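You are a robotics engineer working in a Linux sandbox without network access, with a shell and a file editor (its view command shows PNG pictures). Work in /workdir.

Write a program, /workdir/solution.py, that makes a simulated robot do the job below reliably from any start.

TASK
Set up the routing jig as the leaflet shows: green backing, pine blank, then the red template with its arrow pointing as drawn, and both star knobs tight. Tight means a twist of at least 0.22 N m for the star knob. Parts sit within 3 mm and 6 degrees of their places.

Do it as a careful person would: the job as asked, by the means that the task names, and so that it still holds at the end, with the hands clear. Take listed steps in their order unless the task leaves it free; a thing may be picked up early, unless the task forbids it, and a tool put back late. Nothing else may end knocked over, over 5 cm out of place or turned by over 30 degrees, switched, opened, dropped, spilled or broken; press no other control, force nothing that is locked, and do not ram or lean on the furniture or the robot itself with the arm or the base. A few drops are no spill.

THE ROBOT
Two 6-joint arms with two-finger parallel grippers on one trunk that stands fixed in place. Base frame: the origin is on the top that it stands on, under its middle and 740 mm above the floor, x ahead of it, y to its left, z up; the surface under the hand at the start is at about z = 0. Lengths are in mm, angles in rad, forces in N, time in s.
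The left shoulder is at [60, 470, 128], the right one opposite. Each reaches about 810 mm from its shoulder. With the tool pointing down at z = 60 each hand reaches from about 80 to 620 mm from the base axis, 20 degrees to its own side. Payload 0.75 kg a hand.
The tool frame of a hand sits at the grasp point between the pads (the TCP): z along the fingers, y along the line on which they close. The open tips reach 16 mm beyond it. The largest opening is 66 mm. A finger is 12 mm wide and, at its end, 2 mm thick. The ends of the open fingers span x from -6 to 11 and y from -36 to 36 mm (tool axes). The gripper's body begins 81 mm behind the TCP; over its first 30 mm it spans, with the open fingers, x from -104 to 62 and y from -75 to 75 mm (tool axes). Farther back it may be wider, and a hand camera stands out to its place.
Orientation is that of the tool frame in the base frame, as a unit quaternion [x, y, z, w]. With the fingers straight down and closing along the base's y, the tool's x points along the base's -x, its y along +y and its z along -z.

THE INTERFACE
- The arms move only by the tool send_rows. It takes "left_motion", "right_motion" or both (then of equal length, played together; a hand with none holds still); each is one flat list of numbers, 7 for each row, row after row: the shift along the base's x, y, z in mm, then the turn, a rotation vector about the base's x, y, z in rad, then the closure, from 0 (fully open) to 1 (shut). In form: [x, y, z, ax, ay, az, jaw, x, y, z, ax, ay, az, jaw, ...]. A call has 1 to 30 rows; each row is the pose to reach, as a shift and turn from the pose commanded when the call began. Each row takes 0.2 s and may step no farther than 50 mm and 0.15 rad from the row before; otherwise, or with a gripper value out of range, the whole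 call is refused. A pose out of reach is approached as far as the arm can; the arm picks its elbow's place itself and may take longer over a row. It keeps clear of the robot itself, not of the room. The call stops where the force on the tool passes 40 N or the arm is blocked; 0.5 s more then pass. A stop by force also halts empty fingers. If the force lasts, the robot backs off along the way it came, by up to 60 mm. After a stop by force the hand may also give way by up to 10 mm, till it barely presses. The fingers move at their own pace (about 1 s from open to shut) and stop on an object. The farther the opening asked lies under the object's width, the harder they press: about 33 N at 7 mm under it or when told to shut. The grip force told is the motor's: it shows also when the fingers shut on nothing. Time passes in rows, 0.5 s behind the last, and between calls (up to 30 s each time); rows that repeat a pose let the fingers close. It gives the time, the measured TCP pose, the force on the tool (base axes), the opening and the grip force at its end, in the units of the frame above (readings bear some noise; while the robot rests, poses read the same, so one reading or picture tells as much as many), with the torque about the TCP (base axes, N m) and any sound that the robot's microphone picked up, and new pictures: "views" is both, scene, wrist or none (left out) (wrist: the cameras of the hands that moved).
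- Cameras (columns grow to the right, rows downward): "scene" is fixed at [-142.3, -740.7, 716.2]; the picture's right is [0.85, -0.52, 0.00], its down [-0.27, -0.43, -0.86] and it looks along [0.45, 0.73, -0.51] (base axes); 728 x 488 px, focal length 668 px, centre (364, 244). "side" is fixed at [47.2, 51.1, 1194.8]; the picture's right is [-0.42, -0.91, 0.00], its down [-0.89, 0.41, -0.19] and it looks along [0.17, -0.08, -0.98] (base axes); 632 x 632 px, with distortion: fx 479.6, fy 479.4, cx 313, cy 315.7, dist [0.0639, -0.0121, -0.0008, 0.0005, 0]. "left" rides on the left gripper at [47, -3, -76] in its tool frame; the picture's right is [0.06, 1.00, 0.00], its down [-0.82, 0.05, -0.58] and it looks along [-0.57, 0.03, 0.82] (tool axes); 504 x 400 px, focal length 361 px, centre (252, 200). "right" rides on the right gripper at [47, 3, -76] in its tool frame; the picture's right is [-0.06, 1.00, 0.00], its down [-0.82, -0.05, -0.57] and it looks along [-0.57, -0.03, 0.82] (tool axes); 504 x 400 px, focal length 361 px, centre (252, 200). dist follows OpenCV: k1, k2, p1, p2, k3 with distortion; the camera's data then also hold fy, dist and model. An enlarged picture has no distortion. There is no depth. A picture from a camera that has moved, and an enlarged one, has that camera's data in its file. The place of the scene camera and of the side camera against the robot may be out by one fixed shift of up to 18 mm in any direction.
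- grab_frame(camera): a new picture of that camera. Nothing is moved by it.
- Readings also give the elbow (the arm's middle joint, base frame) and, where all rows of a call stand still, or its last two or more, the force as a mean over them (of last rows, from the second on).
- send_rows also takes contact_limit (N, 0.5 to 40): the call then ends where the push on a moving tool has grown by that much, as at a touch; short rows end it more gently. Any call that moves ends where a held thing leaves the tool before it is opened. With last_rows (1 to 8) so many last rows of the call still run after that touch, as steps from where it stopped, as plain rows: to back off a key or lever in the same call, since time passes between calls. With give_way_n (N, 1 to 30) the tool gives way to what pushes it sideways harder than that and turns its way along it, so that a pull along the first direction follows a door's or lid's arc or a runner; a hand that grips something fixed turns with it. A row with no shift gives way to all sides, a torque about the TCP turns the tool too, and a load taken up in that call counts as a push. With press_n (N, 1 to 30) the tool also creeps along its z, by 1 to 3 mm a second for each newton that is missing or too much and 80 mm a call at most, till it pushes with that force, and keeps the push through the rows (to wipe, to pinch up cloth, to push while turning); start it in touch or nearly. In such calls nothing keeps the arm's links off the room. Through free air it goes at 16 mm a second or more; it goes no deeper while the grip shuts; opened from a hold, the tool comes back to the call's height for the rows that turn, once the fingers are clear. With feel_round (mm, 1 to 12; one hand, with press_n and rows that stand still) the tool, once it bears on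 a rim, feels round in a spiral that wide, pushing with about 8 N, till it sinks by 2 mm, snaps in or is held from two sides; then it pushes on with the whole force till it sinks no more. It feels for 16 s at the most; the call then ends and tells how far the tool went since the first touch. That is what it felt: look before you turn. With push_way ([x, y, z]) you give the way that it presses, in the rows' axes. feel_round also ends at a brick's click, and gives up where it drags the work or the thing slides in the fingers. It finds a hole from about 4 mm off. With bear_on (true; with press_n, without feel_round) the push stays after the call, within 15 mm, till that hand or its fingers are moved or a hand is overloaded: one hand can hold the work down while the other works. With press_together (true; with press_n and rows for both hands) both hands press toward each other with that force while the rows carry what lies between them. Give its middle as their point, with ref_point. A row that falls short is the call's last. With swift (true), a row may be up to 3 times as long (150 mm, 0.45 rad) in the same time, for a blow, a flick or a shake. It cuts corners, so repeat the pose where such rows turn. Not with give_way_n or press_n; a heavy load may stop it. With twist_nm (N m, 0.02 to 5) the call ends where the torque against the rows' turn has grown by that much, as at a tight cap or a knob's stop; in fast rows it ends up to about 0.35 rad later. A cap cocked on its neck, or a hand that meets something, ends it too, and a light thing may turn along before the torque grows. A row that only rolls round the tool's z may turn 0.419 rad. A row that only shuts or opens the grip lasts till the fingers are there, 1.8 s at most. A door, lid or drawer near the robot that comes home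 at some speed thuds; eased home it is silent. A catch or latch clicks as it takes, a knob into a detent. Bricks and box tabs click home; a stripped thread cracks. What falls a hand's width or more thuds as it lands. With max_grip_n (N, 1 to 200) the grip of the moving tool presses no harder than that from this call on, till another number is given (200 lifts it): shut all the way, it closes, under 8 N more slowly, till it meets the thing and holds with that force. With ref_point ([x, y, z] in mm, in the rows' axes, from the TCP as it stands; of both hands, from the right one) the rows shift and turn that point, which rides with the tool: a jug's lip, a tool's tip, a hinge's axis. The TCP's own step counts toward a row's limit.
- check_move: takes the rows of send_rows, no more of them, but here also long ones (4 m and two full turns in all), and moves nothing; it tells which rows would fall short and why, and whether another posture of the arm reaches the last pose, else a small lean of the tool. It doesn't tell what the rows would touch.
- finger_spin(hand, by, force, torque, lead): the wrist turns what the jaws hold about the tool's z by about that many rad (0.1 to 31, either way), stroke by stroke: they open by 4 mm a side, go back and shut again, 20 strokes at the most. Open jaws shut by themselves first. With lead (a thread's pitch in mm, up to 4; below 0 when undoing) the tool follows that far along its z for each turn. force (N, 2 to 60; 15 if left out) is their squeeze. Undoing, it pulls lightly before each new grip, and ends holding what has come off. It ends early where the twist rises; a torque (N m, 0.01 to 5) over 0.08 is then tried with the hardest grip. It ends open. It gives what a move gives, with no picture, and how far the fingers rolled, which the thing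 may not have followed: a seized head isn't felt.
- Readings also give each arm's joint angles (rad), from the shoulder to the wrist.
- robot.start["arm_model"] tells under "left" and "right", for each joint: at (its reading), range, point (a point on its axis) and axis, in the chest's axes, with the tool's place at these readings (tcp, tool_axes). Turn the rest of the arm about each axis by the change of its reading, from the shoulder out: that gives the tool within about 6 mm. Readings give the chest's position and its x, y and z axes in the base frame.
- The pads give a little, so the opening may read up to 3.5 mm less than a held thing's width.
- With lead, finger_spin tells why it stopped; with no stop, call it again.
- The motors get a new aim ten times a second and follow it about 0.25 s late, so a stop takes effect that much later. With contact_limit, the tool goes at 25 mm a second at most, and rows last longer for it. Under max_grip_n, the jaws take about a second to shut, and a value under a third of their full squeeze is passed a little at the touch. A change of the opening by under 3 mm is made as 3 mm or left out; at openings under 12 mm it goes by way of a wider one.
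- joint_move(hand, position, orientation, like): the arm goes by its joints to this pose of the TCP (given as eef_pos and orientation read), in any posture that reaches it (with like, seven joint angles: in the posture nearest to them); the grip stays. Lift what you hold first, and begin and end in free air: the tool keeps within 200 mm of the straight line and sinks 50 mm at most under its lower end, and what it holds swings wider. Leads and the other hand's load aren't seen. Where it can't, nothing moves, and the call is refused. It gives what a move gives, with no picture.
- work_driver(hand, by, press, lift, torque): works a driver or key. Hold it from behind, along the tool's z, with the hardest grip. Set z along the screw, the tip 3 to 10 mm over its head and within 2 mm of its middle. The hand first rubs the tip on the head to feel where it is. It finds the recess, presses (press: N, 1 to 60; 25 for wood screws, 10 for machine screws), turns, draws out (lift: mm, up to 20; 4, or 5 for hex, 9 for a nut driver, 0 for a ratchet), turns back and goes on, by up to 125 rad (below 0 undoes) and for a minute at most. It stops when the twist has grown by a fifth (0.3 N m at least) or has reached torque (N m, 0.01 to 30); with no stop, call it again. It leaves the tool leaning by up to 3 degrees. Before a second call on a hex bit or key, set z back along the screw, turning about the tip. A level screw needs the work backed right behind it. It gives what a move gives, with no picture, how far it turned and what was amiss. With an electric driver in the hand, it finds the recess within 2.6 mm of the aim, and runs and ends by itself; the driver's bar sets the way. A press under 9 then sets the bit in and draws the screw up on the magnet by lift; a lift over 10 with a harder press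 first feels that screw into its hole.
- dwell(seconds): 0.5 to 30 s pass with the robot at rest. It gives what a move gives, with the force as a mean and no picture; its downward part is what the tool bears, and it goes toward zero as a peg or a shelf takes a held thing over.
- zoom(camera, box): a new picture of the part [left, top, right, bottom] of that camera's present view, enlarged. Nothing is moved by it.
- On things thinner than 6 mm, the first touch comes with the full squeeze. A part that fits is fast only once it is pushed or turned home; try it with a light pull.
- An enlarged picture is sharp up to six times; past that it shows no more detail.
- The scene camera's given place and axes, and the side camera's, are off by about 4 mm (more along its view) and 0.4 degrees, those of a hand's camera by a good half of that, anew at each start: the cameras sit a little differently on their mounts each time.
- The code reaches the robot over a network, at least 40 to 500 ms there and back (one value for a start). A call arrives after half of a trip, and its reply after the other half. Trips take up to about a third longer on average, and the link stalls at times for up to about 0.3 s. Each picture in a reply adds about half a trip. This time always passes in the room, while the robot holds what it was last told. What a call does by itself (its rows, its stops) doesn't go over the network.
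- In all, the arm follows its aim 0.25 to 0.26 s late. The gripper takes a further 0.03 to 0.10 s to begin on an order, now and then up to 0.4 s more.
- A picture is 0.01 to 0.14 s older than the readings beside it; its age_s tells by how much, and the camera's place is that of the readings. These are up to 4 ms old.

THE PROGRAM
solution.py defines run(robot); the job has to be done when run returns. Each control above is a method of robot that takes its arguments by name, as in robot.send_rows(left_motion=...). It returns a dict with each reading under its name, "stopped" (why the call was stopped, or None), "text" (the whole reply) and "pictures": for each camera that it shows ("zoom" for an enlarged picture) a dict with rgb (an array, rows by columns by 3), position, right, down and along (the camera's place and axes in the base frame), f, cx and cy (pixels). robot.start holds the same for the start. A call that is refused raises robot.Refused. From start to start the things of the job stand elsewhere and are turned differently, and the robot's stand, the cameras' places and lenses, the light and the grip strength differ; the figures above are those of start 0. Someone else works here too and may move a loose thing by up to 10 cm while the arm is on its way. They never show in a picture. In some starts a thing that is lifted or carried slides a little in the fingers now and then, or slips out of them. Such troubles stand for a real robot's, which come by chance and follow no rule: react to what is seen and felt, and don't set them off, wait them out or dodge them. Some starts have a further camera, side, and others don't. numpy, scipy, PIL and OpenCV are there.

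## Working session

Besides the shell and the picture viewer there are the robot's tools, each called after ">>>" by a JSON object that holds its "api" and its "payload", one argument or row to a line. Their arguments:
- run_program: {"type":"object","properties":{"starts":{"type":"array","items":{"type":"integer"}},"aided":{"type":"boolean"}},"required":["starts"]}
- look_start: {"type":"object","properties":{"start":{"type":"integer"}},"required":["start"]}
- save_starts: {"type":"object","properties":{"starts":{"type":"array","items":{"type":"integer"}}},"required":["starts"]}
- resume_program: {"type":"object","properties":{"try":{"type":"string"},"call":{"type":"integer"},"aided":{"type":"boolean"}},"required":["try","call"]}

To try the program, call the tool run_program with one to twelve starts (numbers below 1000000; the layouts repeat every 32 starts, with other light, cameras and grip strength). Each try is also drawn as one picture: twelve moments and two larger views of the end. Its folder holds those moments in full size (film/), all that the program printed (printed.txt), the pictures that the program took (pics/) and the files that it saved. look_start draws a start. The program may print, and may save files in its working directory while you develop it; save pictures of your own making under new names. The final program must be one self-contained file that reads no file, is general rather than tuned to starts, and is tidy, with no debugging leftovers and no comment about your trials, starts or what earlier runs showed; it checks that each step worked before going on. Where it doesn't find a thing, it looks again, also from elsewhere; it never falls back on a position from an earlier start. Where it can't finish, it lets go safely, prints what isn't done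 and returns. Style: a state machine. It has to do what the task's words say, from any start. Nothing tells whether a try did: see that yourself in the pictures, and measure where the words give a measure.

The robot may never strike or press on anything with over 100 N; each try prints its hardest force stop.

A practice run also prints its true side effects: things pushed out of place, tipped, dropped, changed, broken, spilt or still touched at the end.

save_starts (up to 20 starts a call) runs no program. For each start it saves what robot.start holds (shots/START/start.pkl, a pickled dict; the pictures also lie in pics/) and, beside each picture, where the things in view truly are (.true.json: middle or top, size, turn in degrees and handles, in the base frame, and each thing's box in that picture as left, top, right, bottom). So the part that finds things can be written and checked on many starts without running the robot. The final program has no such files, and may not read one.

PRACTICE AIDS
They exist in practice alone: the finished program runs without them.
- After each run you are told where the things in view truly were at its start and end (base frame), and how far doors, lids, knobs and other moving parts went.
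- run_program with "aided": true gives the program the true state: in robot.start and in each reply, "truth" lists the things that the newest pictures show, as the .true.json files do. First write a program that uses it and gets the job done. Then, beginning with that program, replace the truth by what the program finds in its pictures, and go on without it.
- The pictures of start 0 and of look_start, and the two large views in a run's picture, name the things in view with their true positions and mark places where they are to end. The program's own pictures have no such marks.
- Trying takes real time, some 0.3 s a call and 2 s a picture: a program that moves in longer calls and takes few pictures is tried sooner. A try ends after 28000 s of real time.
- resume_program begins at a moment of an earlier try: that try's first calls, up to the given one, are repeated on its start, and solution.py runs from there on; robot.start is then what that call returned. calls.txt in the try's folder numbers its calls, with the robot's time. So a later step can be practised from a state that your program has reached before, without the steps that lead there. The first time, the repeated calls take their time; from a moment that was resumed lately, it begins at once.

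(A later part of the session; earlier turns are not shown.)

View /workdir/runs/041_start327/film.png

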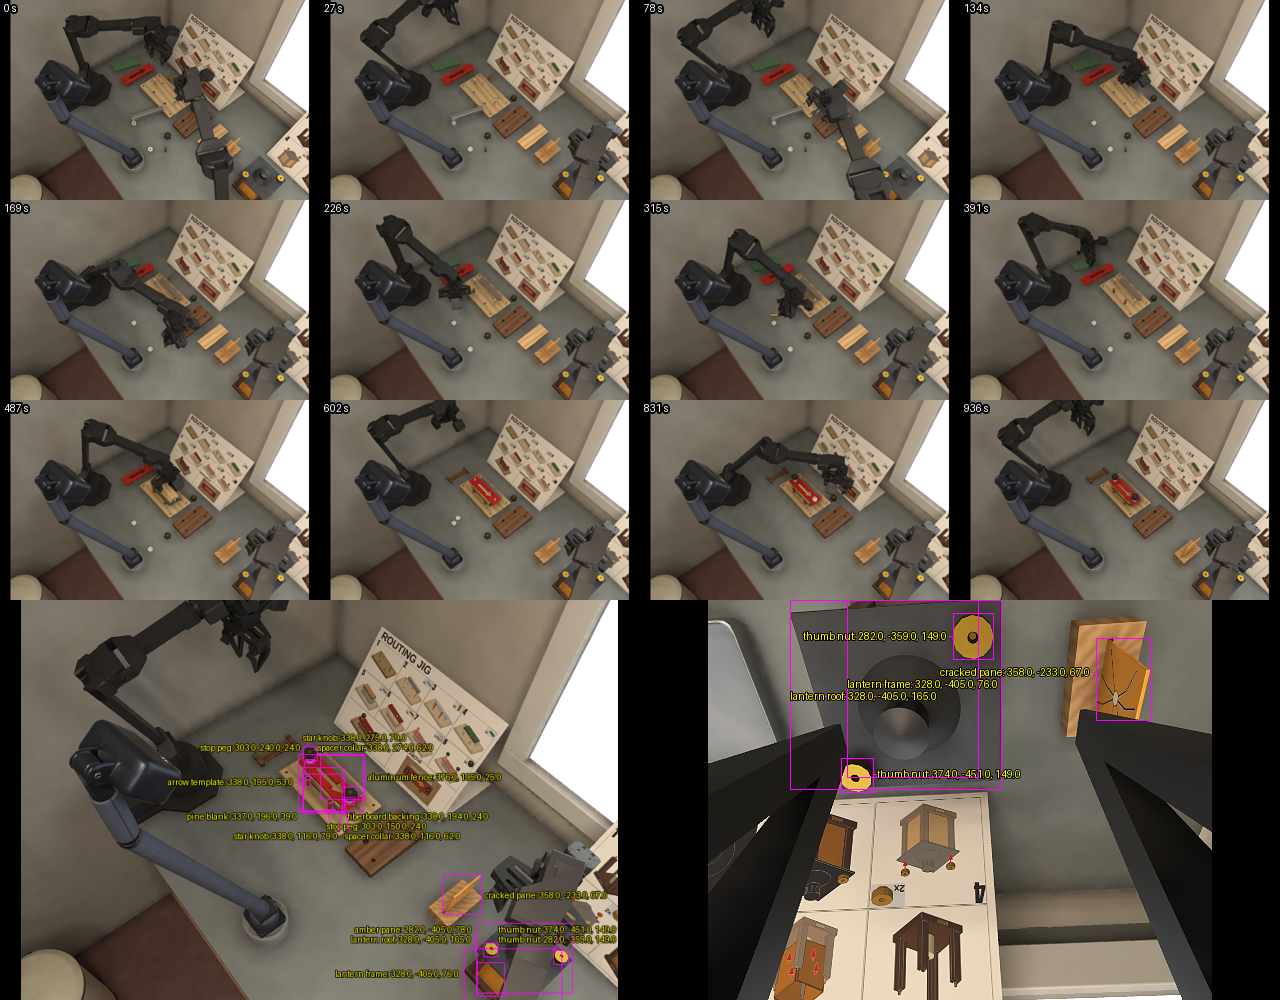

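>>> {"api": "run_program", "payload": {
  "starts": [337,338,339,340,341,342,343,344,345,346,347,348],
  "aided": false
}}

```text
start 337: the program ran to its end; ended at 747 s after 356 calls; force stops 0; side effects: none; picture: runs/042_start337/film.png
truly, at the start (base frame, mm): aluminum fence middle [425.0, -24.0, 27.0], turned 5.0 degrees; fiberboard backing middle [436.0, 480.0, 6.0], turned 169.0 degrees; pine blank middle [175.0, -122.0, 10.0], turned -176.0 degrees; arrow template middle [392.0, 366.0, 16.0], turned 0.0 degrees; stop peg middle [515.0, 311.0, 20.0], turned 54.0 degrees; spacer collar middle [182.0, 7.0, 5.0], turned -44.0 degrees; stop peg middle [232.0, 12.0, 20.0], turned 158.0 degrees; spacer collar middle [204.0, 161.0, 5.0], turned 25.0 degrees; star knob middle [290.0, 261.0, 12.0], turned -116.0 degrees; star knob middle [265.0, 178.0, 12.0], turned -143.0 degrees; peg holder middle [423.0, -1.0, 10.0], turned -85.0 degrees; cracked pane middle [408.0, -233.0, 67.0], turned 0.0 degrees; template rest middle [392.0, 366.0, 6.0], turned 0.0 degrees; pane stand middle [408.0, -230.0, 15.0], turned 0.0 degrees; routing jig leaflet middle [642.0, 195.0, 133.0], turned -90.0 degrees; thumb nut middle [332.0, -359.0, 149.0], turned -90.0 degrees
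truly, at the end (base frame, mm): aluminum fence middle [427.0, 195.0, 25.0], turned 90.0 degrees; fiberboard backing middle [388.0, 194.0, 24.0], turned 90.0 degrees; pine blank middle [387.0, 196.0, 39.0], turned -90.0 degrees; arrow template middle [388.0, 195.0, 53.0], turned -90.0 degrees; stop peg middle [353.0, 150.0, 24.0], turned 154.0 degrees; spacer collar middle [388.0, 275.0, 62.0], turned -6.0 degrees; stop peg middle [353.0, 240.0, 24.0], turned 140.0 degrees; spacer collar middle [388.0, 116.0, 62.0], turned 48.0 degrees; star knob middle [388.0, 116.0, 79.0], turned 139.0 degrees; star knob middle [388.0, 275.0, 79.0], turned 25.0 degrees; thumb nut middle [332.0, -359.0, 149.0], turned -90.0 degrees; lantern roof middle [378.0, -405.0, 165.0], turned -90.0 degrees; thumb nut middle [424.0, -451.0, 149.0], turned -90.0 degrees; amber pane middle [332.0, -405.0, 78.0], turned -90.0 degrees; amber pane middle [378.0, -359.0, 78.0], turned -180.0 degrees; lantern frame middle [378.0, -405.0, 76.0], turned -90.0 degrees
The jig is set up.

start 338: the program ran to its end; ended at 869 s after 424 calls; force stops 0; side effects: none; picture: runs/042_start338/film.png
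truly, at the start (base frame, mm): aluminum fence middle [152.0, 176.0, 18.0], turned 0.0 degrees; fiberboard backing middle [264.0, 493.0, 6.0], turned 47.0 degrees; pine blank middle [268.0, -105.0, 10.0], turned -2.0 degrees; arrow template middle [338.0, 365.0, 16.0], turned 3.0 degrees; stop peg middle [151.0, 115.0, 20.0], turned -6.0 degrees; spacer collar middle [420.0, 300.0, 5.0], turned 101.0 degrees; stop peg middle [103.0, 128.0, 20.0], turned 19.0 degrees; spacer collar middle [198.0, 42.0, 5.0], turned -24.0 degrees; star knob middle [228.0, 245.0, 12.0], turned -70.0 degrees; star knob middle [141.0, 304.0, 12.0], turned 158.0 degrees; thumb nut middle [374.0, -451.0, 149.0], turned -90.0 degrees; lantern roof middle [328.0, -405.0, 165.0], turned -90.0 degrees; thumb nut middle [282.0, -359.0, 149.0], turned -90.0 degrees; amber pane middle [328.0, -359.0, 78.0], turned -180.0 degrees; amber pane middle [282.0, -405.0, 78.0], turned -90.0 degrees; lantern frame middle [328.0, -405.0, 76.0], turned -90.0 degrees
truly, at the end (base frame, mm): aluminum fence middle [377.0, 195.0, 25.0], turned -90.0 degrees; fiberboard backing middle [338.0, 195.0, 24.0], turned 90.0 degrees; pine blank middle [337.0, 195.0, 39.0], turned -90.0 degrees; arrow template middle [338.0, 195.0, 53.0], turned -90.0 degrees; stop peg middle [303.0, 240.0, 24.0], turned -31.0 degrees; spacer collar middle [338.0, 116.0, 62.0], turned -113.0 degrees; stop peg middle [303.0, 150.0, 24.0], turned 1.0 degrees; spacer collar middle [338.0, 274.0, 62.0], turned 24.0 degrees; star knob middle [338.0, 275.0, 79.0], turned 81.0 degrees; star knob middle [338.0, 115.0, 79.0], turned -42.0 degrees; thumb nut middle [282.0, -359.0, 149.0], turned -90.0 degrees; lantern roof middle [328.0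, -405.0, 165.0], turned -90.0 degrees; thumb nut middle [374.0, -451.0, 149.0], turned -90.0 degrees; amber pane middle [282.0, -405.0, 78.0], turned -90.0 degrees; amber pane middle [328.0, -359.0, 78.0], turned -180.0 degrees; lantern frame middle [328.0, -405.0, 76.0], turned -90.0 degrees
Stopped: stopped in row 4 (right hand): the held thing left the tool; the commanded pose is now the measured one
Stopped: the fingers did not shut on the blank
The jig is set up.

start 339: the program ran to its end; ended at 980 s after 522 calls; force stops 0; side effects: none; picture: runs/042_start339/film.png
truly, at the start (base frame, mm): aluminum fence middle [213.0, 125.0, 23.0], turned -129.0 degrees; fiberboard backing middle [244.0, 521.0, 6.0], turned 170.0 degrees; pine blank middle [422.0, -124.0, 10.0], turned -4.0 degrees; arrow template middle [374.0, 382.0, 16.0], turned 2.0 degrees; stop peg middle [214.0, 230.0, 20.0], turned -162.0 degrees; spacer collar middle [448.0, 140.0, 5.0], turned -164.0 degrees; stop peg middle [468.0, -5.0, 20.0], turned -23.0 degrees; spacer collar middle [257.0, 172.0, 5.0], turned -177.0 degrees; star knob middle [213.0, 394.0, 12.0], turned -145.0 degrees; star knob middle [115.0, 202.0, 12.0], turned -94.0 degrees; thumb nut middle [374.0, -451.0, 149.0], turned -90.0 degrees; lantern roof middle [328.0, -405.0, 165.0], turned -90.0 degrees; thumb nut middle [282.0, -359.0, 149.0], turned -90.0 degrees; amber pane middle [328.0, -359.0, 78.0], turned -180.0 degrees; amber pane middle [282.0, -405.0, 78.0], turned -90.0 degrees; lantern frame middle [328.0, -405.0, 76.0], turned -90.0 degrees
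truly, at the end (base frame, mm): aluminum fence middle [377.0, 195.0, 25.0], turned 90.0 degrees; fiberboard backing middle [337.0, 193.0, 24.0], turned 90.0 degrees; pine blank middle [337.0, 194.0, 39.0], turned 90.0 degrees; arrow template middle [338.0, 194.0, 53.0], turned -90.0 degrees; stop peg middle [303.0, 240.0, 24.0], turned 166.0 degrees; spacer collar middle [338.0, 274.0, 62.0], turned -51.0 degrees; stop peg middle [303.0, 150.0, 24.0], turned 121.0 degrees; spacer collar middle [338.0, 115.0, 62.0], turned -55.0 degrees; star knob middle [338.0, 275.0, 79.0], turned -40.0 degrees; star knob middle [338.0, 116.0, 79.0], turned 14.0 degrees; thumb nut middle [282.0, -359.0, 149.0], turned -90.0 degrees; lantern roof middle [328.0, -405.0, 165.0], turned -90.0 degrees; thumb nut middle [374.0, -451.0, 149.0], turned -90.0 degrees; amber pane middle [328.0, -359.0, 78.0], turned -180.0 degrees; amber pane middle [282.0, -405.0, 78.0], turned -90.0 degrees; lantern frame middle [328.0, -405.0, 76.0], turned -90.0 degrees
Stopped: stopped in row 4 (left hand): the held thing left the tool; the commanded pose is now the measured one
The jig is set up.

start 340: the program ran to its end; ended at 792 s after 391 calls; force stops 0; side effects: none; picture: runs/042_start340/film.png
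truly, at the start (base frame, mm): aluminum fence middle [373.0, -30.0, 27.0], turned -3.0 degrees; fiberboard backing middle [385.0, 476.0, 6.0], turned 18.0 degrees; pine blank middle [388.0, -146.0, 10.0], turned 4.0 degrees; arrow template middle [378.0, 378.0, 16.0], turned -3.0 degrees; stop peg middle [122.0, 80.0, 20.0], turned 42.0 degrees; spacer collar middle [444.0, 315.0, 5.0], turned -71.0 degrees; stop peg middle [207.0, 109.0, 20.0], turned -111.0 degrees; spacer collar middle [212.0, 346.0, 5.0], turned -11.0 degrees; star knob middle [447.0, 165.0, 12.0], turned -91.0 degrees; star knob middle [217.0, 229.0, 12.0], turned 118.0 degrees; peg holder middle [374.0, -7.0, 10.0], turned -93.0 degrees; cracked pane middle [358.0, -233.0, 67.0], turned 0.0 degrees; pane stand middle [358.0, -230.0, 15.0], turned 0.0 degrees; template rest middle [378.0, 378.0, 6.0], turned -3.0 degrees; lantern roof middle [328.0, -405.0, 165.0], turned -90.0 degrees; routing jig leaflet middle [592.0, 195.0, 133.0], turned -90.0 degrees
truly, at the end (base frame, mm): aluminum fence middle [376.0, 195.0, 25.0], turned 90.0 degrees; fiberboard backing middle [338.0, 194.0, 24.0], turned -90.0 degrees; pine blank middle [337.0, 197.0, 39.0], turned 90.0 degrees; arrow template middle [338.0, 195.0, 53.0], turned -90.0 degrees; stop peg middle [303.0, 150.0, 24.0], turned 27.0 degrees; spacer collar middle [338.0, 274.0, 62.0], turned 22.0 degrees; stop peg middle [303.0, 240.0, 24.0], turned -128.0 degrees; spacer collar middle [338.0, 116.0, 62.0], turned 7.0 degrees; star knob middle [338.0, 116.0, 79.0], turned 75.0 degrees; star knob middle [338.0, 275.0, 79.0], turned -102.0 degrees; thumb nut middle [282.0, -359.0, 149.0], turned -90.0 degrees; lantern roof middle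 [328.0, -405.0, 165.0], turned -90.0 degrees; thumb nut middle [374.0, -451.0, 149.0], turned -90.0 degrees; amber pane middle [282.0, -405.0, 78.0], turned -90.0 degrees; lantern frame middle [328.0, -405.0, 76.0], turned -90.0 degrees; cracked pane middle [358.0, -233.0, 67.0], turned 0.0 degrees
Stopped: the fingers did not shut on the blank
The jig is set up.

start 341: the program ran to its end; ended at 766 s after 374 calls; force stops 0; side effects: none; picture: runs/042_start341/film.png
truly, at the start (base frame, mm): aluminum fence middle [173.0, 188.0, 18.0], turned -6.0 degrees; fiberboard backing middle [296.0, 508.0, 6.0], turned -130.0 degrees; pine blank middle [395.0, -154.0, 10.0], turned 1.0 degrees; arrow template middle [364.0, 374.0, 16.0], turned -6.0 degrees; stop peg middle [112.0, 79.0, 20.0], turned 22.0 degrees; spacer collar middle [113.0, 261.0, 5.0], turned -110.0 degrees; stop peg middle [488.0, -64.0, 20.0], turned -127.0 degrees; spacer collar middle [462.0, 134.0, 5.0], turned -66.0 degrees; star knob middle [438.0, 237.0, 12.0], turned 69.0 degrees; star knob middle [202.0, 86.0, 12.0], turned 149.0 degrees; peg holder middle [348.0, -10.0, 10.0], turned -90.0 degrees; cracked pane middle [358.0, -233.0, 67.0], turned 0.0 degrees; template rest middle [364.0, 374.0, 6.0], turned -6.0 degrees; pane stand middle [358.0, -230.0, 15.0], turned 0.0 degrees; routing jig leaflet middle [592.0, 195.0, 133.0], turned -90.0 degrees; thumb nut middle [282.0, -359.0, 149.0], turned -90.0 degrees
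truly, at the end (base frame, mm): aluminum fence middle [377.0, 195.0, 25.0], turned -90.0 degrees; fiberboard backing middle [337.0, 195.0, 24.0], turned -91.0 degrees; pine blank middle [337.0, 196.0, 39.0], turned 90.0 degrees; arrow template middle [338.0, 195.0, 53.0], turned -90.0 degrees; stop peg middle [303.0, 240.0, 24.0], turned -61.0 degrees; spacer collar middle [338.0, 116.0, 62.0], turned -96.0 degrees; stop peg middle [303.0, 150.0, 24.0], turned -123.0 degrees; spacer collar middle [338.0, 275.0, 62.0], turned 52.0 degrees; star knob middle [338.0, 116.0, 79.0], turned -46.0 degrees; star knob middle [338.0, 275.0, 79.0], turned -32.0 degrees; thumb nut middle [282.0, -359.0, 149.0], turned -90.0 degrees; lantern roof middle [328.0, -405.0, 165.0], turned -90.0 degrees; thumb nut middle [374.0, -451.0, 149.0], turned -90.0 degrees; amber pane middle [282.0, -405.0, 78.0], turned -90.0 degrees; amber pane middle [328.0, -359.0, 78.0], turned -180.0 degrees; lantern frame middle [328.0, -405.0, 76.0], turned -90.0 degrees
The jig is set up.

start 342: the program ran to its end; ended at 617 s after 345 calls; force stops 0; side effects: none; picture: runs/042_start342/film.png
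truly, at the start (base frame, mm): aluminum fence middle [173.0, -63.0, 18.0], turned 82.0 degrees; fiberboard backing middle [286.0, 481.0, 6.0], turned -24.0 degrees; pine blank middle [362.0, -139.0, 10.0], turned 12.0 degrees; arrow template middle [323.0, 380.0, 16.0], turned 0.0 degrees; stop peg middle [451.0, 222.0, 20.0], turned 78.0 degrees; spacer collar middle [195.0, 120.0, 5.0], turned 61.0 degrees; stop peg middle [439.0, 161.0, 20.0], turned -28.0 degrees; spacer collar middle [227.0, 197.0, 5.0], turned -47.0 degrees; star knob middle [205.0, 267.0, 12.0], turned -74.0 degrees; star knob middle [182.0, 57.0, 12.0], turned -83.0 degrees; peg holder middle [348.0, -10.0, 10.0], turned -90.0 degrees; routing jig leaflet middle [598.0, 240.0, 133.0], turned -90.0 degrees; template rest middle [323.0, 380.0, 6.0], turned 0.0 degrees; cracked pane middle [358.0, -233.0, 67.0], turned 0.0 degrees; pane stand middle [358.0, -230.0, 15.0], turned 0.0 degrees; thumb nut middle [282.0, -359.0, 149.0], turned -90.0 degrees
truly, at the end (base frame, mm): aluminum fence middle [377.0, 195.0, 25.0], turned 90.0 degrees; fiberboard backing middle [338.0, 196.0, 24.0], turned -91.0 degrees; pine blank middle [338.0, 194.0, 39.0], turned -90.0 degrees; arrow template middle [338.0, 195.0, 53.0], turned -90.0 degrees; stop peg middle [303.0, 150.0, 24.0], turned 77.0 degrees; spacer collar middle [338.0, 116.0, 62.0], turned 81.0 degrees; stop peg middle [303.0, 240.0, 24.0], turned -75.0 degrees; spacer collar middle [337.0, 274.0, 62.0], turned -10.0 degrees; star knob middle [338.0, 115.0, 79.0], turned 77.0 degrees; star knob middle [338.0, 275.0, 79.0], turned 85.0 degrees; thumb nut middle [282.0, -359.0, 149.0], turned -90.0 degrees; lantern roof middle [328.0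, -405.0, 165.0], turned -90.0 degrees; thumb nut middle [374.0, -451.0, 149.0], turned -90.0 degrees; amber pane middle [282.0, -405.0, 78.0], turned -90.0 degrees; amber pane middle [328.0, -359.0, 78.0], turned -180.0 degrees; amber pane middle [328.0, -451.0, 78.0], turned 0.0 degrees
The jig is set up.

start 343: the program ran to its end; ended at 719 s after 374 calls; force stops 0; side effects: none; picture: runs/042_start343/film.png
truly, at the start (base frame, mm): aluminum fence middle [140.0, 158.0, 18.0], turned 51.0 degrees; fiberboard backing middle [338.0, 496.0, 6.0], turned -17.0 degrees; pine blank middle [360.0, -110.0, 10.0], turned 8.0 degrees; arrow template middle [255.0, 375.0, 16.0], turned 11.0 degrees; stop peg middle [438.0, 116.0, 20.0], turned -171.0 degrees; spacer collar middle [215.0, 26.0, 5.0], turned 139.0 degrees; stop peg middle [232.0, 169.0, 20.0], turned -167.0 degrees; spacer collar middle [174.0, 93.0, 5.0], turned 90.0 degrees; star knob middle [437.0, 251.0, 12.0], turned -177.0 degrees; star knob middle [197.0, -41.0, 12.0], turned -42.0 degrees; thumb nut middle [374.0, -451.0, 149.0], turned -90.0 degrees; lantern roof middle [328.0, -405.0, 165.0], turned -90.0 degrees; amber pane middle [328.0, -359.0, 78.0], turned -180.0 degrees; lantern frame middle [328.0, -405.0, 76.0], turned -90.0 degrees; lantern leaflet middle [592.0, -555.0, 133.0], turned -90.0 degrees; scrap tray middle [358.0, -640.0, 13.0], turned -90.0 degrees
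truly, at the end (base frame, mm): aluminum fence middle [376.0, 195.0, 25.0], turned 90.0 degrees; fiberboard backing middle [338.0, 196.0, 24.0], turned -90.0 degrees; pine blank middle [337.0, 196.0, 39.0], turned -90.0 degrees; arrow template middle [338.0, 196.0, 53.0], turned -90.0 degrees; stop peg middle [303.0, 150.0, 24.0], turned -176.0 degrees; spacer collar middle [338.0, 116.0, 62.0], turned 160.0 degrees; stop peg middle [303.0, 240.0, 24.0], turned 164.0 degrees; spacer collar middle [338.0, 275.0, 62.0], turned 127.0 degrees; star knob middle [338.0, 115.0, 79.0], turned 137.0 degrees; star knob middle [338.0, 274.0, 79.0], turned 144.0 degrees; thumb nut middle [282.0, -359.0, 149.0], turned -90.0 degrees; lantern roof middle [328.0, -405.0, 165.0], turned -90.0 degrees; thumb nut middle [374.0, -451.0, 149.0], turned -90.0 degrees; amber pane middle [328.0, -359.0, 78.0], turned -180.0 degrees; lantern frame middle [328.0, -405.0, 76.0], turned -90.0 degrees; cracked pane middle [358.0, -233.0, 67.0], turned 0.0 degrees
Stopped: something blocks the hand
The jig is set up.

start 344: the program ran to its end; ended at 761 s after 382 calls; force stops 0; side effects: none; picture: runs/042_start344/film.png
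truly, at the start (base frame, mm): aluminum fence middle [325.0, 76.0, 25.0], turned -32.0 degrees; fiberboard backing middle [277.0, 521.0, 6.0], turned 159.0 degrees; pine blank middle [525.0, -118.0, 10.0], turned -4.0 degrees; arrow template middle [333.0, 419.0, 16.0], turned 2.0 degrees; stop peg middle [502.0, 253.0, 20.0], turned 174.0 degrees; spacer collar middle [495.0, 417.0, 5.0], turned -70.0 degrees; stop peg middle [256.0, -79.0, 20.0], turned -125.0 degrees; spacer collar middle [230.0, 171.0, 5.0], turned -42.0 degrees; star knob middle [274.0, 328.0, 12.0], turned -81.0 degrees; star knob middle [133.0, 183.0, 12.0], turned 138.0 degrees; peg holder middle [398.0, -10.0, 10.0], turned -90.0 degrees; cracked pane middle [408.0, -233.0, 67.0], turned 0.0 degrees; pane stand middle [408.0, -230.0, 15.0], turned 0.0 degrees; thumb nut middle [332.0, -359.0, 149.0], turned -90.0 degrees; template rest middle [333.0, 419.0, 6.0], turned 2.0 degrees; amber pane middle [378.0, -359.0, 78.0], turned -180.0 degrees
truly, at the end (base frame, mm): aluminum fence middle [426.0, 195.0, 25.0], turned -90.0 degrees; fiberboard backing middle [387.0, 197.0, 24.0], turned 90.0 degrees; pine blank middle [388.0, 197.0, 39.0], turned -90.0 degrees; arrow template middle [388.0, 196.0, 53.0], turned -90.0 degrees; stop peg middle [353.0, 240.0, 24.0], turned -112.0 degrees; spacer collar middle [388.0, 116.0, 62.0], turned -113.0 degrees; stop peg middle [353.0, 150.0, 24.0], turned 97.0 degrees; spacer collar middle [388.0, 275.0, 62.0], turned -10.0 degrees; star knob middle [388.0, 275.0, 79.0], turned 36.0 degrees; star knob middle [388.0, 116.0, 79.0], turned -99.0 degrees; thumb nut middle [332.0, -359.0, 149.0], turned -90.0 degrees; lantern roof middle [378.0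, -405.0, 165.0], turned -90.0 degrees; thumb nut middle [424.0, -451.0, 149.0], turned -90.0 degrees; amber pane middle [332.0, -405.0, 78.0], turned -90.0 degrees; amber pane middle [378.0, -359.0, 78.0], turned -180.0 degrees; lantern frame middle [378.0, -405.0, 76.0], turned -90.0 degrees
The jig is set up.

start 345: the program ran to its end; ended at 705 s after 424 calls; force stops 0; side effects: none; picture: runs/042_start345/film.png
truly, at the start (base frame, mm): aluminum fence middle [457.0, -114.0, 18.0], turned -94.0 degrees; fiberboard backing middle [432.0, 500.0, 6.0], turned 174.0 degrees; pine blank middle [331.0, -108.0, 10.0], turned 6.0 degrees; arrow template middle [280.0, 419.0, 16.0], turned 1.0 degrees; stop peg middle [159.0, 69.0, 20.0], turned 17.0 degrees; spacer collar middle [439.0, 329.0, 5.0], turned 51.0 degrees; stop peg middle [434.0, 235.0, 20.0], turned 57.0 degrees; spacer collar middle [167.0, 313.0, 5.0], turned -153.0 degrees; star knob middle [205.0, 217.0, 12.0], turned 153.0 degrees; star knob middle [98.0, 214.0, 12.0], turned -102.0 degrees; peg holder middle [348.0, -10.0, 10.0], turned -90.0 degrees; cracked pane middle [358.0, -233.0, 67.0], turned 0.0 degrees; pane stand middle [358.0, -230.0, 15.0], turned 0.0 degrees; thumb nut middle [282.0, -359.0, 149.0], turned -90.0 degrees; routing jig leaflet middle [589.0, 110.0, 133.0], turned -89.0 degrees; template rest middle [280.0, 419.0, 6.0], turned 1.0 degrees
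truly, at the end (base frame, mm): aluminum fence middle [377.0, 195.0, 25.0], turned -90.0 degrees; fiberboard backing middle [338.0, 194.0, 24.0], turned 90.0 degrees; pine blank middle [337.0, 196.0, 39.0], turned 90.0 degrees; arrow template middle [338.0, 195.0, 53.0], turned -90.0 degrees; stop peg middle [303.0, 150.0, 24.0], turned 31.0 degrees; spacer collar middle [337.0, 274.0, 62.0], turned -20.0 degrees; stop peg middle [303.0, 240.0, 24.0], turned 13.0 degrees; spacer collar middle [339.0, 116.0, 62.0], turned -162.0 degrees; star knob middle [338.0, 275.0, 79.0], turned -6.0 degrees; star knob middle [338.0, 116.0, 79.0], turned 15.0 degrees; thumb nut middle [282.0, -359.0, 149.0], turned -90.0 degrees; lantern roof middle [328.0, -405.0, 165.0], turned -90.0 degrees; thumb nut middle [374.0, -451.0, 149.0], turned -90.0 degrees; amber pane middle [328.0, -359.0, 78.0], turned -180.0 degrees; lantern frame middle [328.0, -405.0, 76.0], turned -90.0 degrees; cracked pane middle [358.0, -233.0, 67.0], turned 0.0 degrees
The jig is set up.

start 346: the program ran to its end; ended at 723 s after 391 calls; force stops 0; side effects: none; picture: runs/042_start346/film.png
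truly, at the start (base frame, mm): aluminum fence middle [260.0, 48.0, 18.0], turned 80.0 degrees; fiberboard backing middle [330.0, 498.0, 6.0], turned -72.0 degrees; pine blank middle [326.0, -123.0, 10.0], turned 178.0 degrees; arrow template middle [398.0, 378.0, 16.0], turned 0.0 degrees; stop peg middle [482.0, 257.0, 20.0], turned 44.0 degrees; spacer collar middle [415.0, 439.0, 5.0], turned -149.0 degrees; stop peg middle [468.0, 320.0, 20.0], turned 31.0 degrees; spacer collar middle [197.0, 63.0, 5.0], turned -78.0 degrees; star knob middle [531.0, 530.0, 12.0], turned 85.0 degrees; star knob middle [133.0, 285.0, 12.0], turned -122.0 degrees; thumb nut middle [424.0, -451.0, 149.0], turned -90.0 degrees; lantern roof middle [378.0, -405.0, 165.0], turned -90.0 degrees; amber pane middle [378.0, -451.0, 78.0], turned 0.0 degrees; amber pane middle [332.0, -405.0, 78.0], turned -90.0 degrees; amber pane middle [378.0, -359.0, 78.0], turned -180.0 degrees; lantern frame middle [378.0, -405.0, 76.0], turned -90.0 degrees
truly, at the end (base frame, mm): aluminum fence middle [426.0, 195.0, 25.0], turned 90.0 degrees; fiberboard backing middle [388.0, 195.0, 24.0], turned -90.0 degrees; pine blank middle [386.0, 196.0, 39.0], turned -90.0 degrees; arrow template middle [388.0, 195.0, 53.0], turned -90.0 degrees; stop peg middle [353.0, 240.0, 24.0], turned 15.0 degrees; spacer collar middle [388.0, 115.0, 62.0], turned 161.0 degrees; stop peg middle [353.0, 150.0, 24.0], turned 31.0 degrees; spacer collar middle [387.0, 275.0, 62.0], turned -34.0 degrees; star knob middle [388.0, 275.0, 79.0], turned -90.0 degrees; star knob middle [388.0, 116.0, 79.0], turned 21.0 degrees; thumb nut middle [332.0, -359.0, 149.0], turned -90.0 degrees; lantern roof middle [378.0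, -405.0, 165.0], turned -90.0 degrees; thumb nut middle [424.0, -451.0, 149.0], turned -90.0 degrees; amber pane middle [332.0, -405.0, 78.0], turned -90.0 degrees; amber pane middle [378.0, -359.0, 78.0], turned -180.0 degrees; lantern frame middle [378.0, -405.0, 76.0], turned -90.0 degrees
Stopped: stopped in row 5 (right hand): the held thing left the tool; the commanded pose is now the measured one
The jig is set up.

start 347: the program ran to its end; ended at 784 s after 363 calls; force stops 0; side effects: none; picture: runs/042_start347/film.png
truly, at the start (base frame, mm): aluminum fence middle [173.0, -3.0, 18.0], turned -46.0 degrees; fiberboard backing middle [379.0, 490.0, 6.0], turned 140.0 degrees; pine blank middle [380.0, -122.0, 10.0], turned -12.0 degrees; arrow template middle [348.0, 375.0, 16.0], turned -2.0 degrees; stop peg middle [362.0, 43.0, 20.0], turned -19.0 degrees; spacer collar middle [447.0, 308.0, 5.0], turned -146.0 degrees; stop peg middle [150.0, 263.0, 20.0], turned 141.0 degrees; spacer collar middle [439.0, 250.0, 5.0], turned -151.0 degrees; star knob middle [197.0, 237.0, 12.0], turned -120.0 degrees; star knob middle [140.0, 154.0, 12.0], turned -148.0 degrees; peg holder middle [348.0, -10.0, 10.0], turned -90.0 degrees; cracked pane middle [358.0, -233.0, 67.0], turned 0.0 degrees; pane stand middle [358.0, -230.0, 15.0], turned 0.0 degrees; template rest middle [348.0, 375.0, 6.0], turned -2.0 degrees; amber pane middle [328.0, -359.0, 78.0], turned -180.0 degrees; routing jig leaflet middle [582.0, 309.0, 133.0], turned -91.0 degrees
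truly, at the end (base frame, mm): aluminum fence middle [376.0, 195.0, 25.0], turned -90.0 degrees; fiberboard backing middle [337.0, 197.0, 24.0], turned 90.0 degrees; pine blank middle [338.0, 195.0, 39.0], turned -90.0 degrees; arrow template middle [338.0, 195.0, 53.0], turned -90.0 degrees; stop peg middle [303.0, 240.0, 24.0], turned -47.0 degrees; spacer collar middle [338.0, 115.0, 62.0], turned -49.0 degrees; stop peg middle [303.0, 150.0, 24.0], turned 179.0 degrees; spacer collar middle [338.0, 274.0, 62.0], turned -31.0 degrees; star knob middle [338.0, 275.0, 79.0], turned 28.0 degrees; star knob middle [338.0, 116.0, 79.0], turned -44.0 degrees; thumb nut middle [282.0, -359.0, 149.0], turned -90.0 degrees; lantern roof middle [328.0, -405.0, 165.0], turned -90.0 degrees; thumb nut middle [374.0, -451.0, 149.0], turned -90.0 degrees; amber pane middle [282.0, -405.0, 78.0], turned -90.0 degrees; amber pane middle [328.0, -359.0, 78.0], turned -180.0 degrees; lantern frame middle [328.0, -405.0, 76.0], turned -90.0 degrees
Stopped: stopped in row 26 (right hand): the held thing left the tool; the commanded pose is now the measured one
The jig is set up.

start 348: the program ran to its end; ended at 784 s after 372 calls; force stops 0; side effects: none; picture: runs/042_start348/film.png
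truly, at the start (base frame, mm): aluminum fence middle [359.0, -25.0, 27.0], turned 7.0 degrees; fiberboard backing middle [397.0, 499.0, 6.0], turned -30.0 degrees; pine blank middle [507.0, -164.0, 10.0], turned -144.0 degrees; arrow template middle [348.0, 378.0, 16.0], turned 0.0 degrees; stop peg middle [177.0, 178.0, 20.0], turned -180.0 degrees; spacer collar middle [465.0, 379.0, 5.0], turned 79.0 degrees; stop peg middle [159.0, 270.0, 20.0], turned 114.0 degrees; spacer collar middle [460.0, 194.0, 5.0], turned -169.0 degrees; star knob middle [201.0, 383.0, 12.0], turned 77.0 degrees; star knob middle [120.0, 128.0, 12.0], turned -46.0 degrees; thumb nut middle [374.0, -451.0, 149.0], turned -90.0 degrees; lantern roof middle [328.0, -405.0, 165.0], turned -90.0 degrees; thumb nut middle [282.0, -359.0, 149.0], turned -90.0 degrees; amber pane middle [328.0, -359.0, 78.0], turned -180.0 degrees; amber pane middle [282.0, -405.0, 78.0], turned -90.0 degrees; lantern frame middle [328.0, -405.0, 76.0], turned -90.0 degrees
truly, at the end (base frame, mm): aluminum fence middle [377.0, 195.0, 25.0], turned 90.0 degrees; fiberboard backing middle [338.0, 196.0, 24.0], turned -90.0 degrees; pine blank middle [337.0, 196.0, 39.0], turned -90.0 degrees; arrow template middle [338.0, 195.0, 53.0], turned -90.0 degrees; stop peg middle [303.0, 240.0, 24.0], turned 166.0 degrees; spacer collar middle [339.0, 116.0, 62.0], turned -173.0 degrees; stop peg middle [303.0, 150.0, 24.0], turned 125.0 degrees; spacer collar middle [337.0, 274.0, 62.0], turned -74.0 degrees; star knob middle [338.0, 274.0, 79.0], turned -150.0 degrees; star knob middle [338.0, 115.0, 79.0], turned 74.0 degrees; thumb nut middle [282.0, -359.0, 149.0], turned -90.0 degrees; lantern roof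 middle [328.0, -405.0, 165.0], turned -90.0 degrees; thumb nut middle [374.0, -451.0, 149.0], turned -90.0 degrees; amber pane middle [282.0, -405.0, 78.0], turned -90.0 degrees; amber pane middle [328.0, -359.0, 78.0], turned -180.0 degrees; lantern frame middle [328.0, -405.0, 76.0], turned -90.0 degrees
The jig is set up.
```

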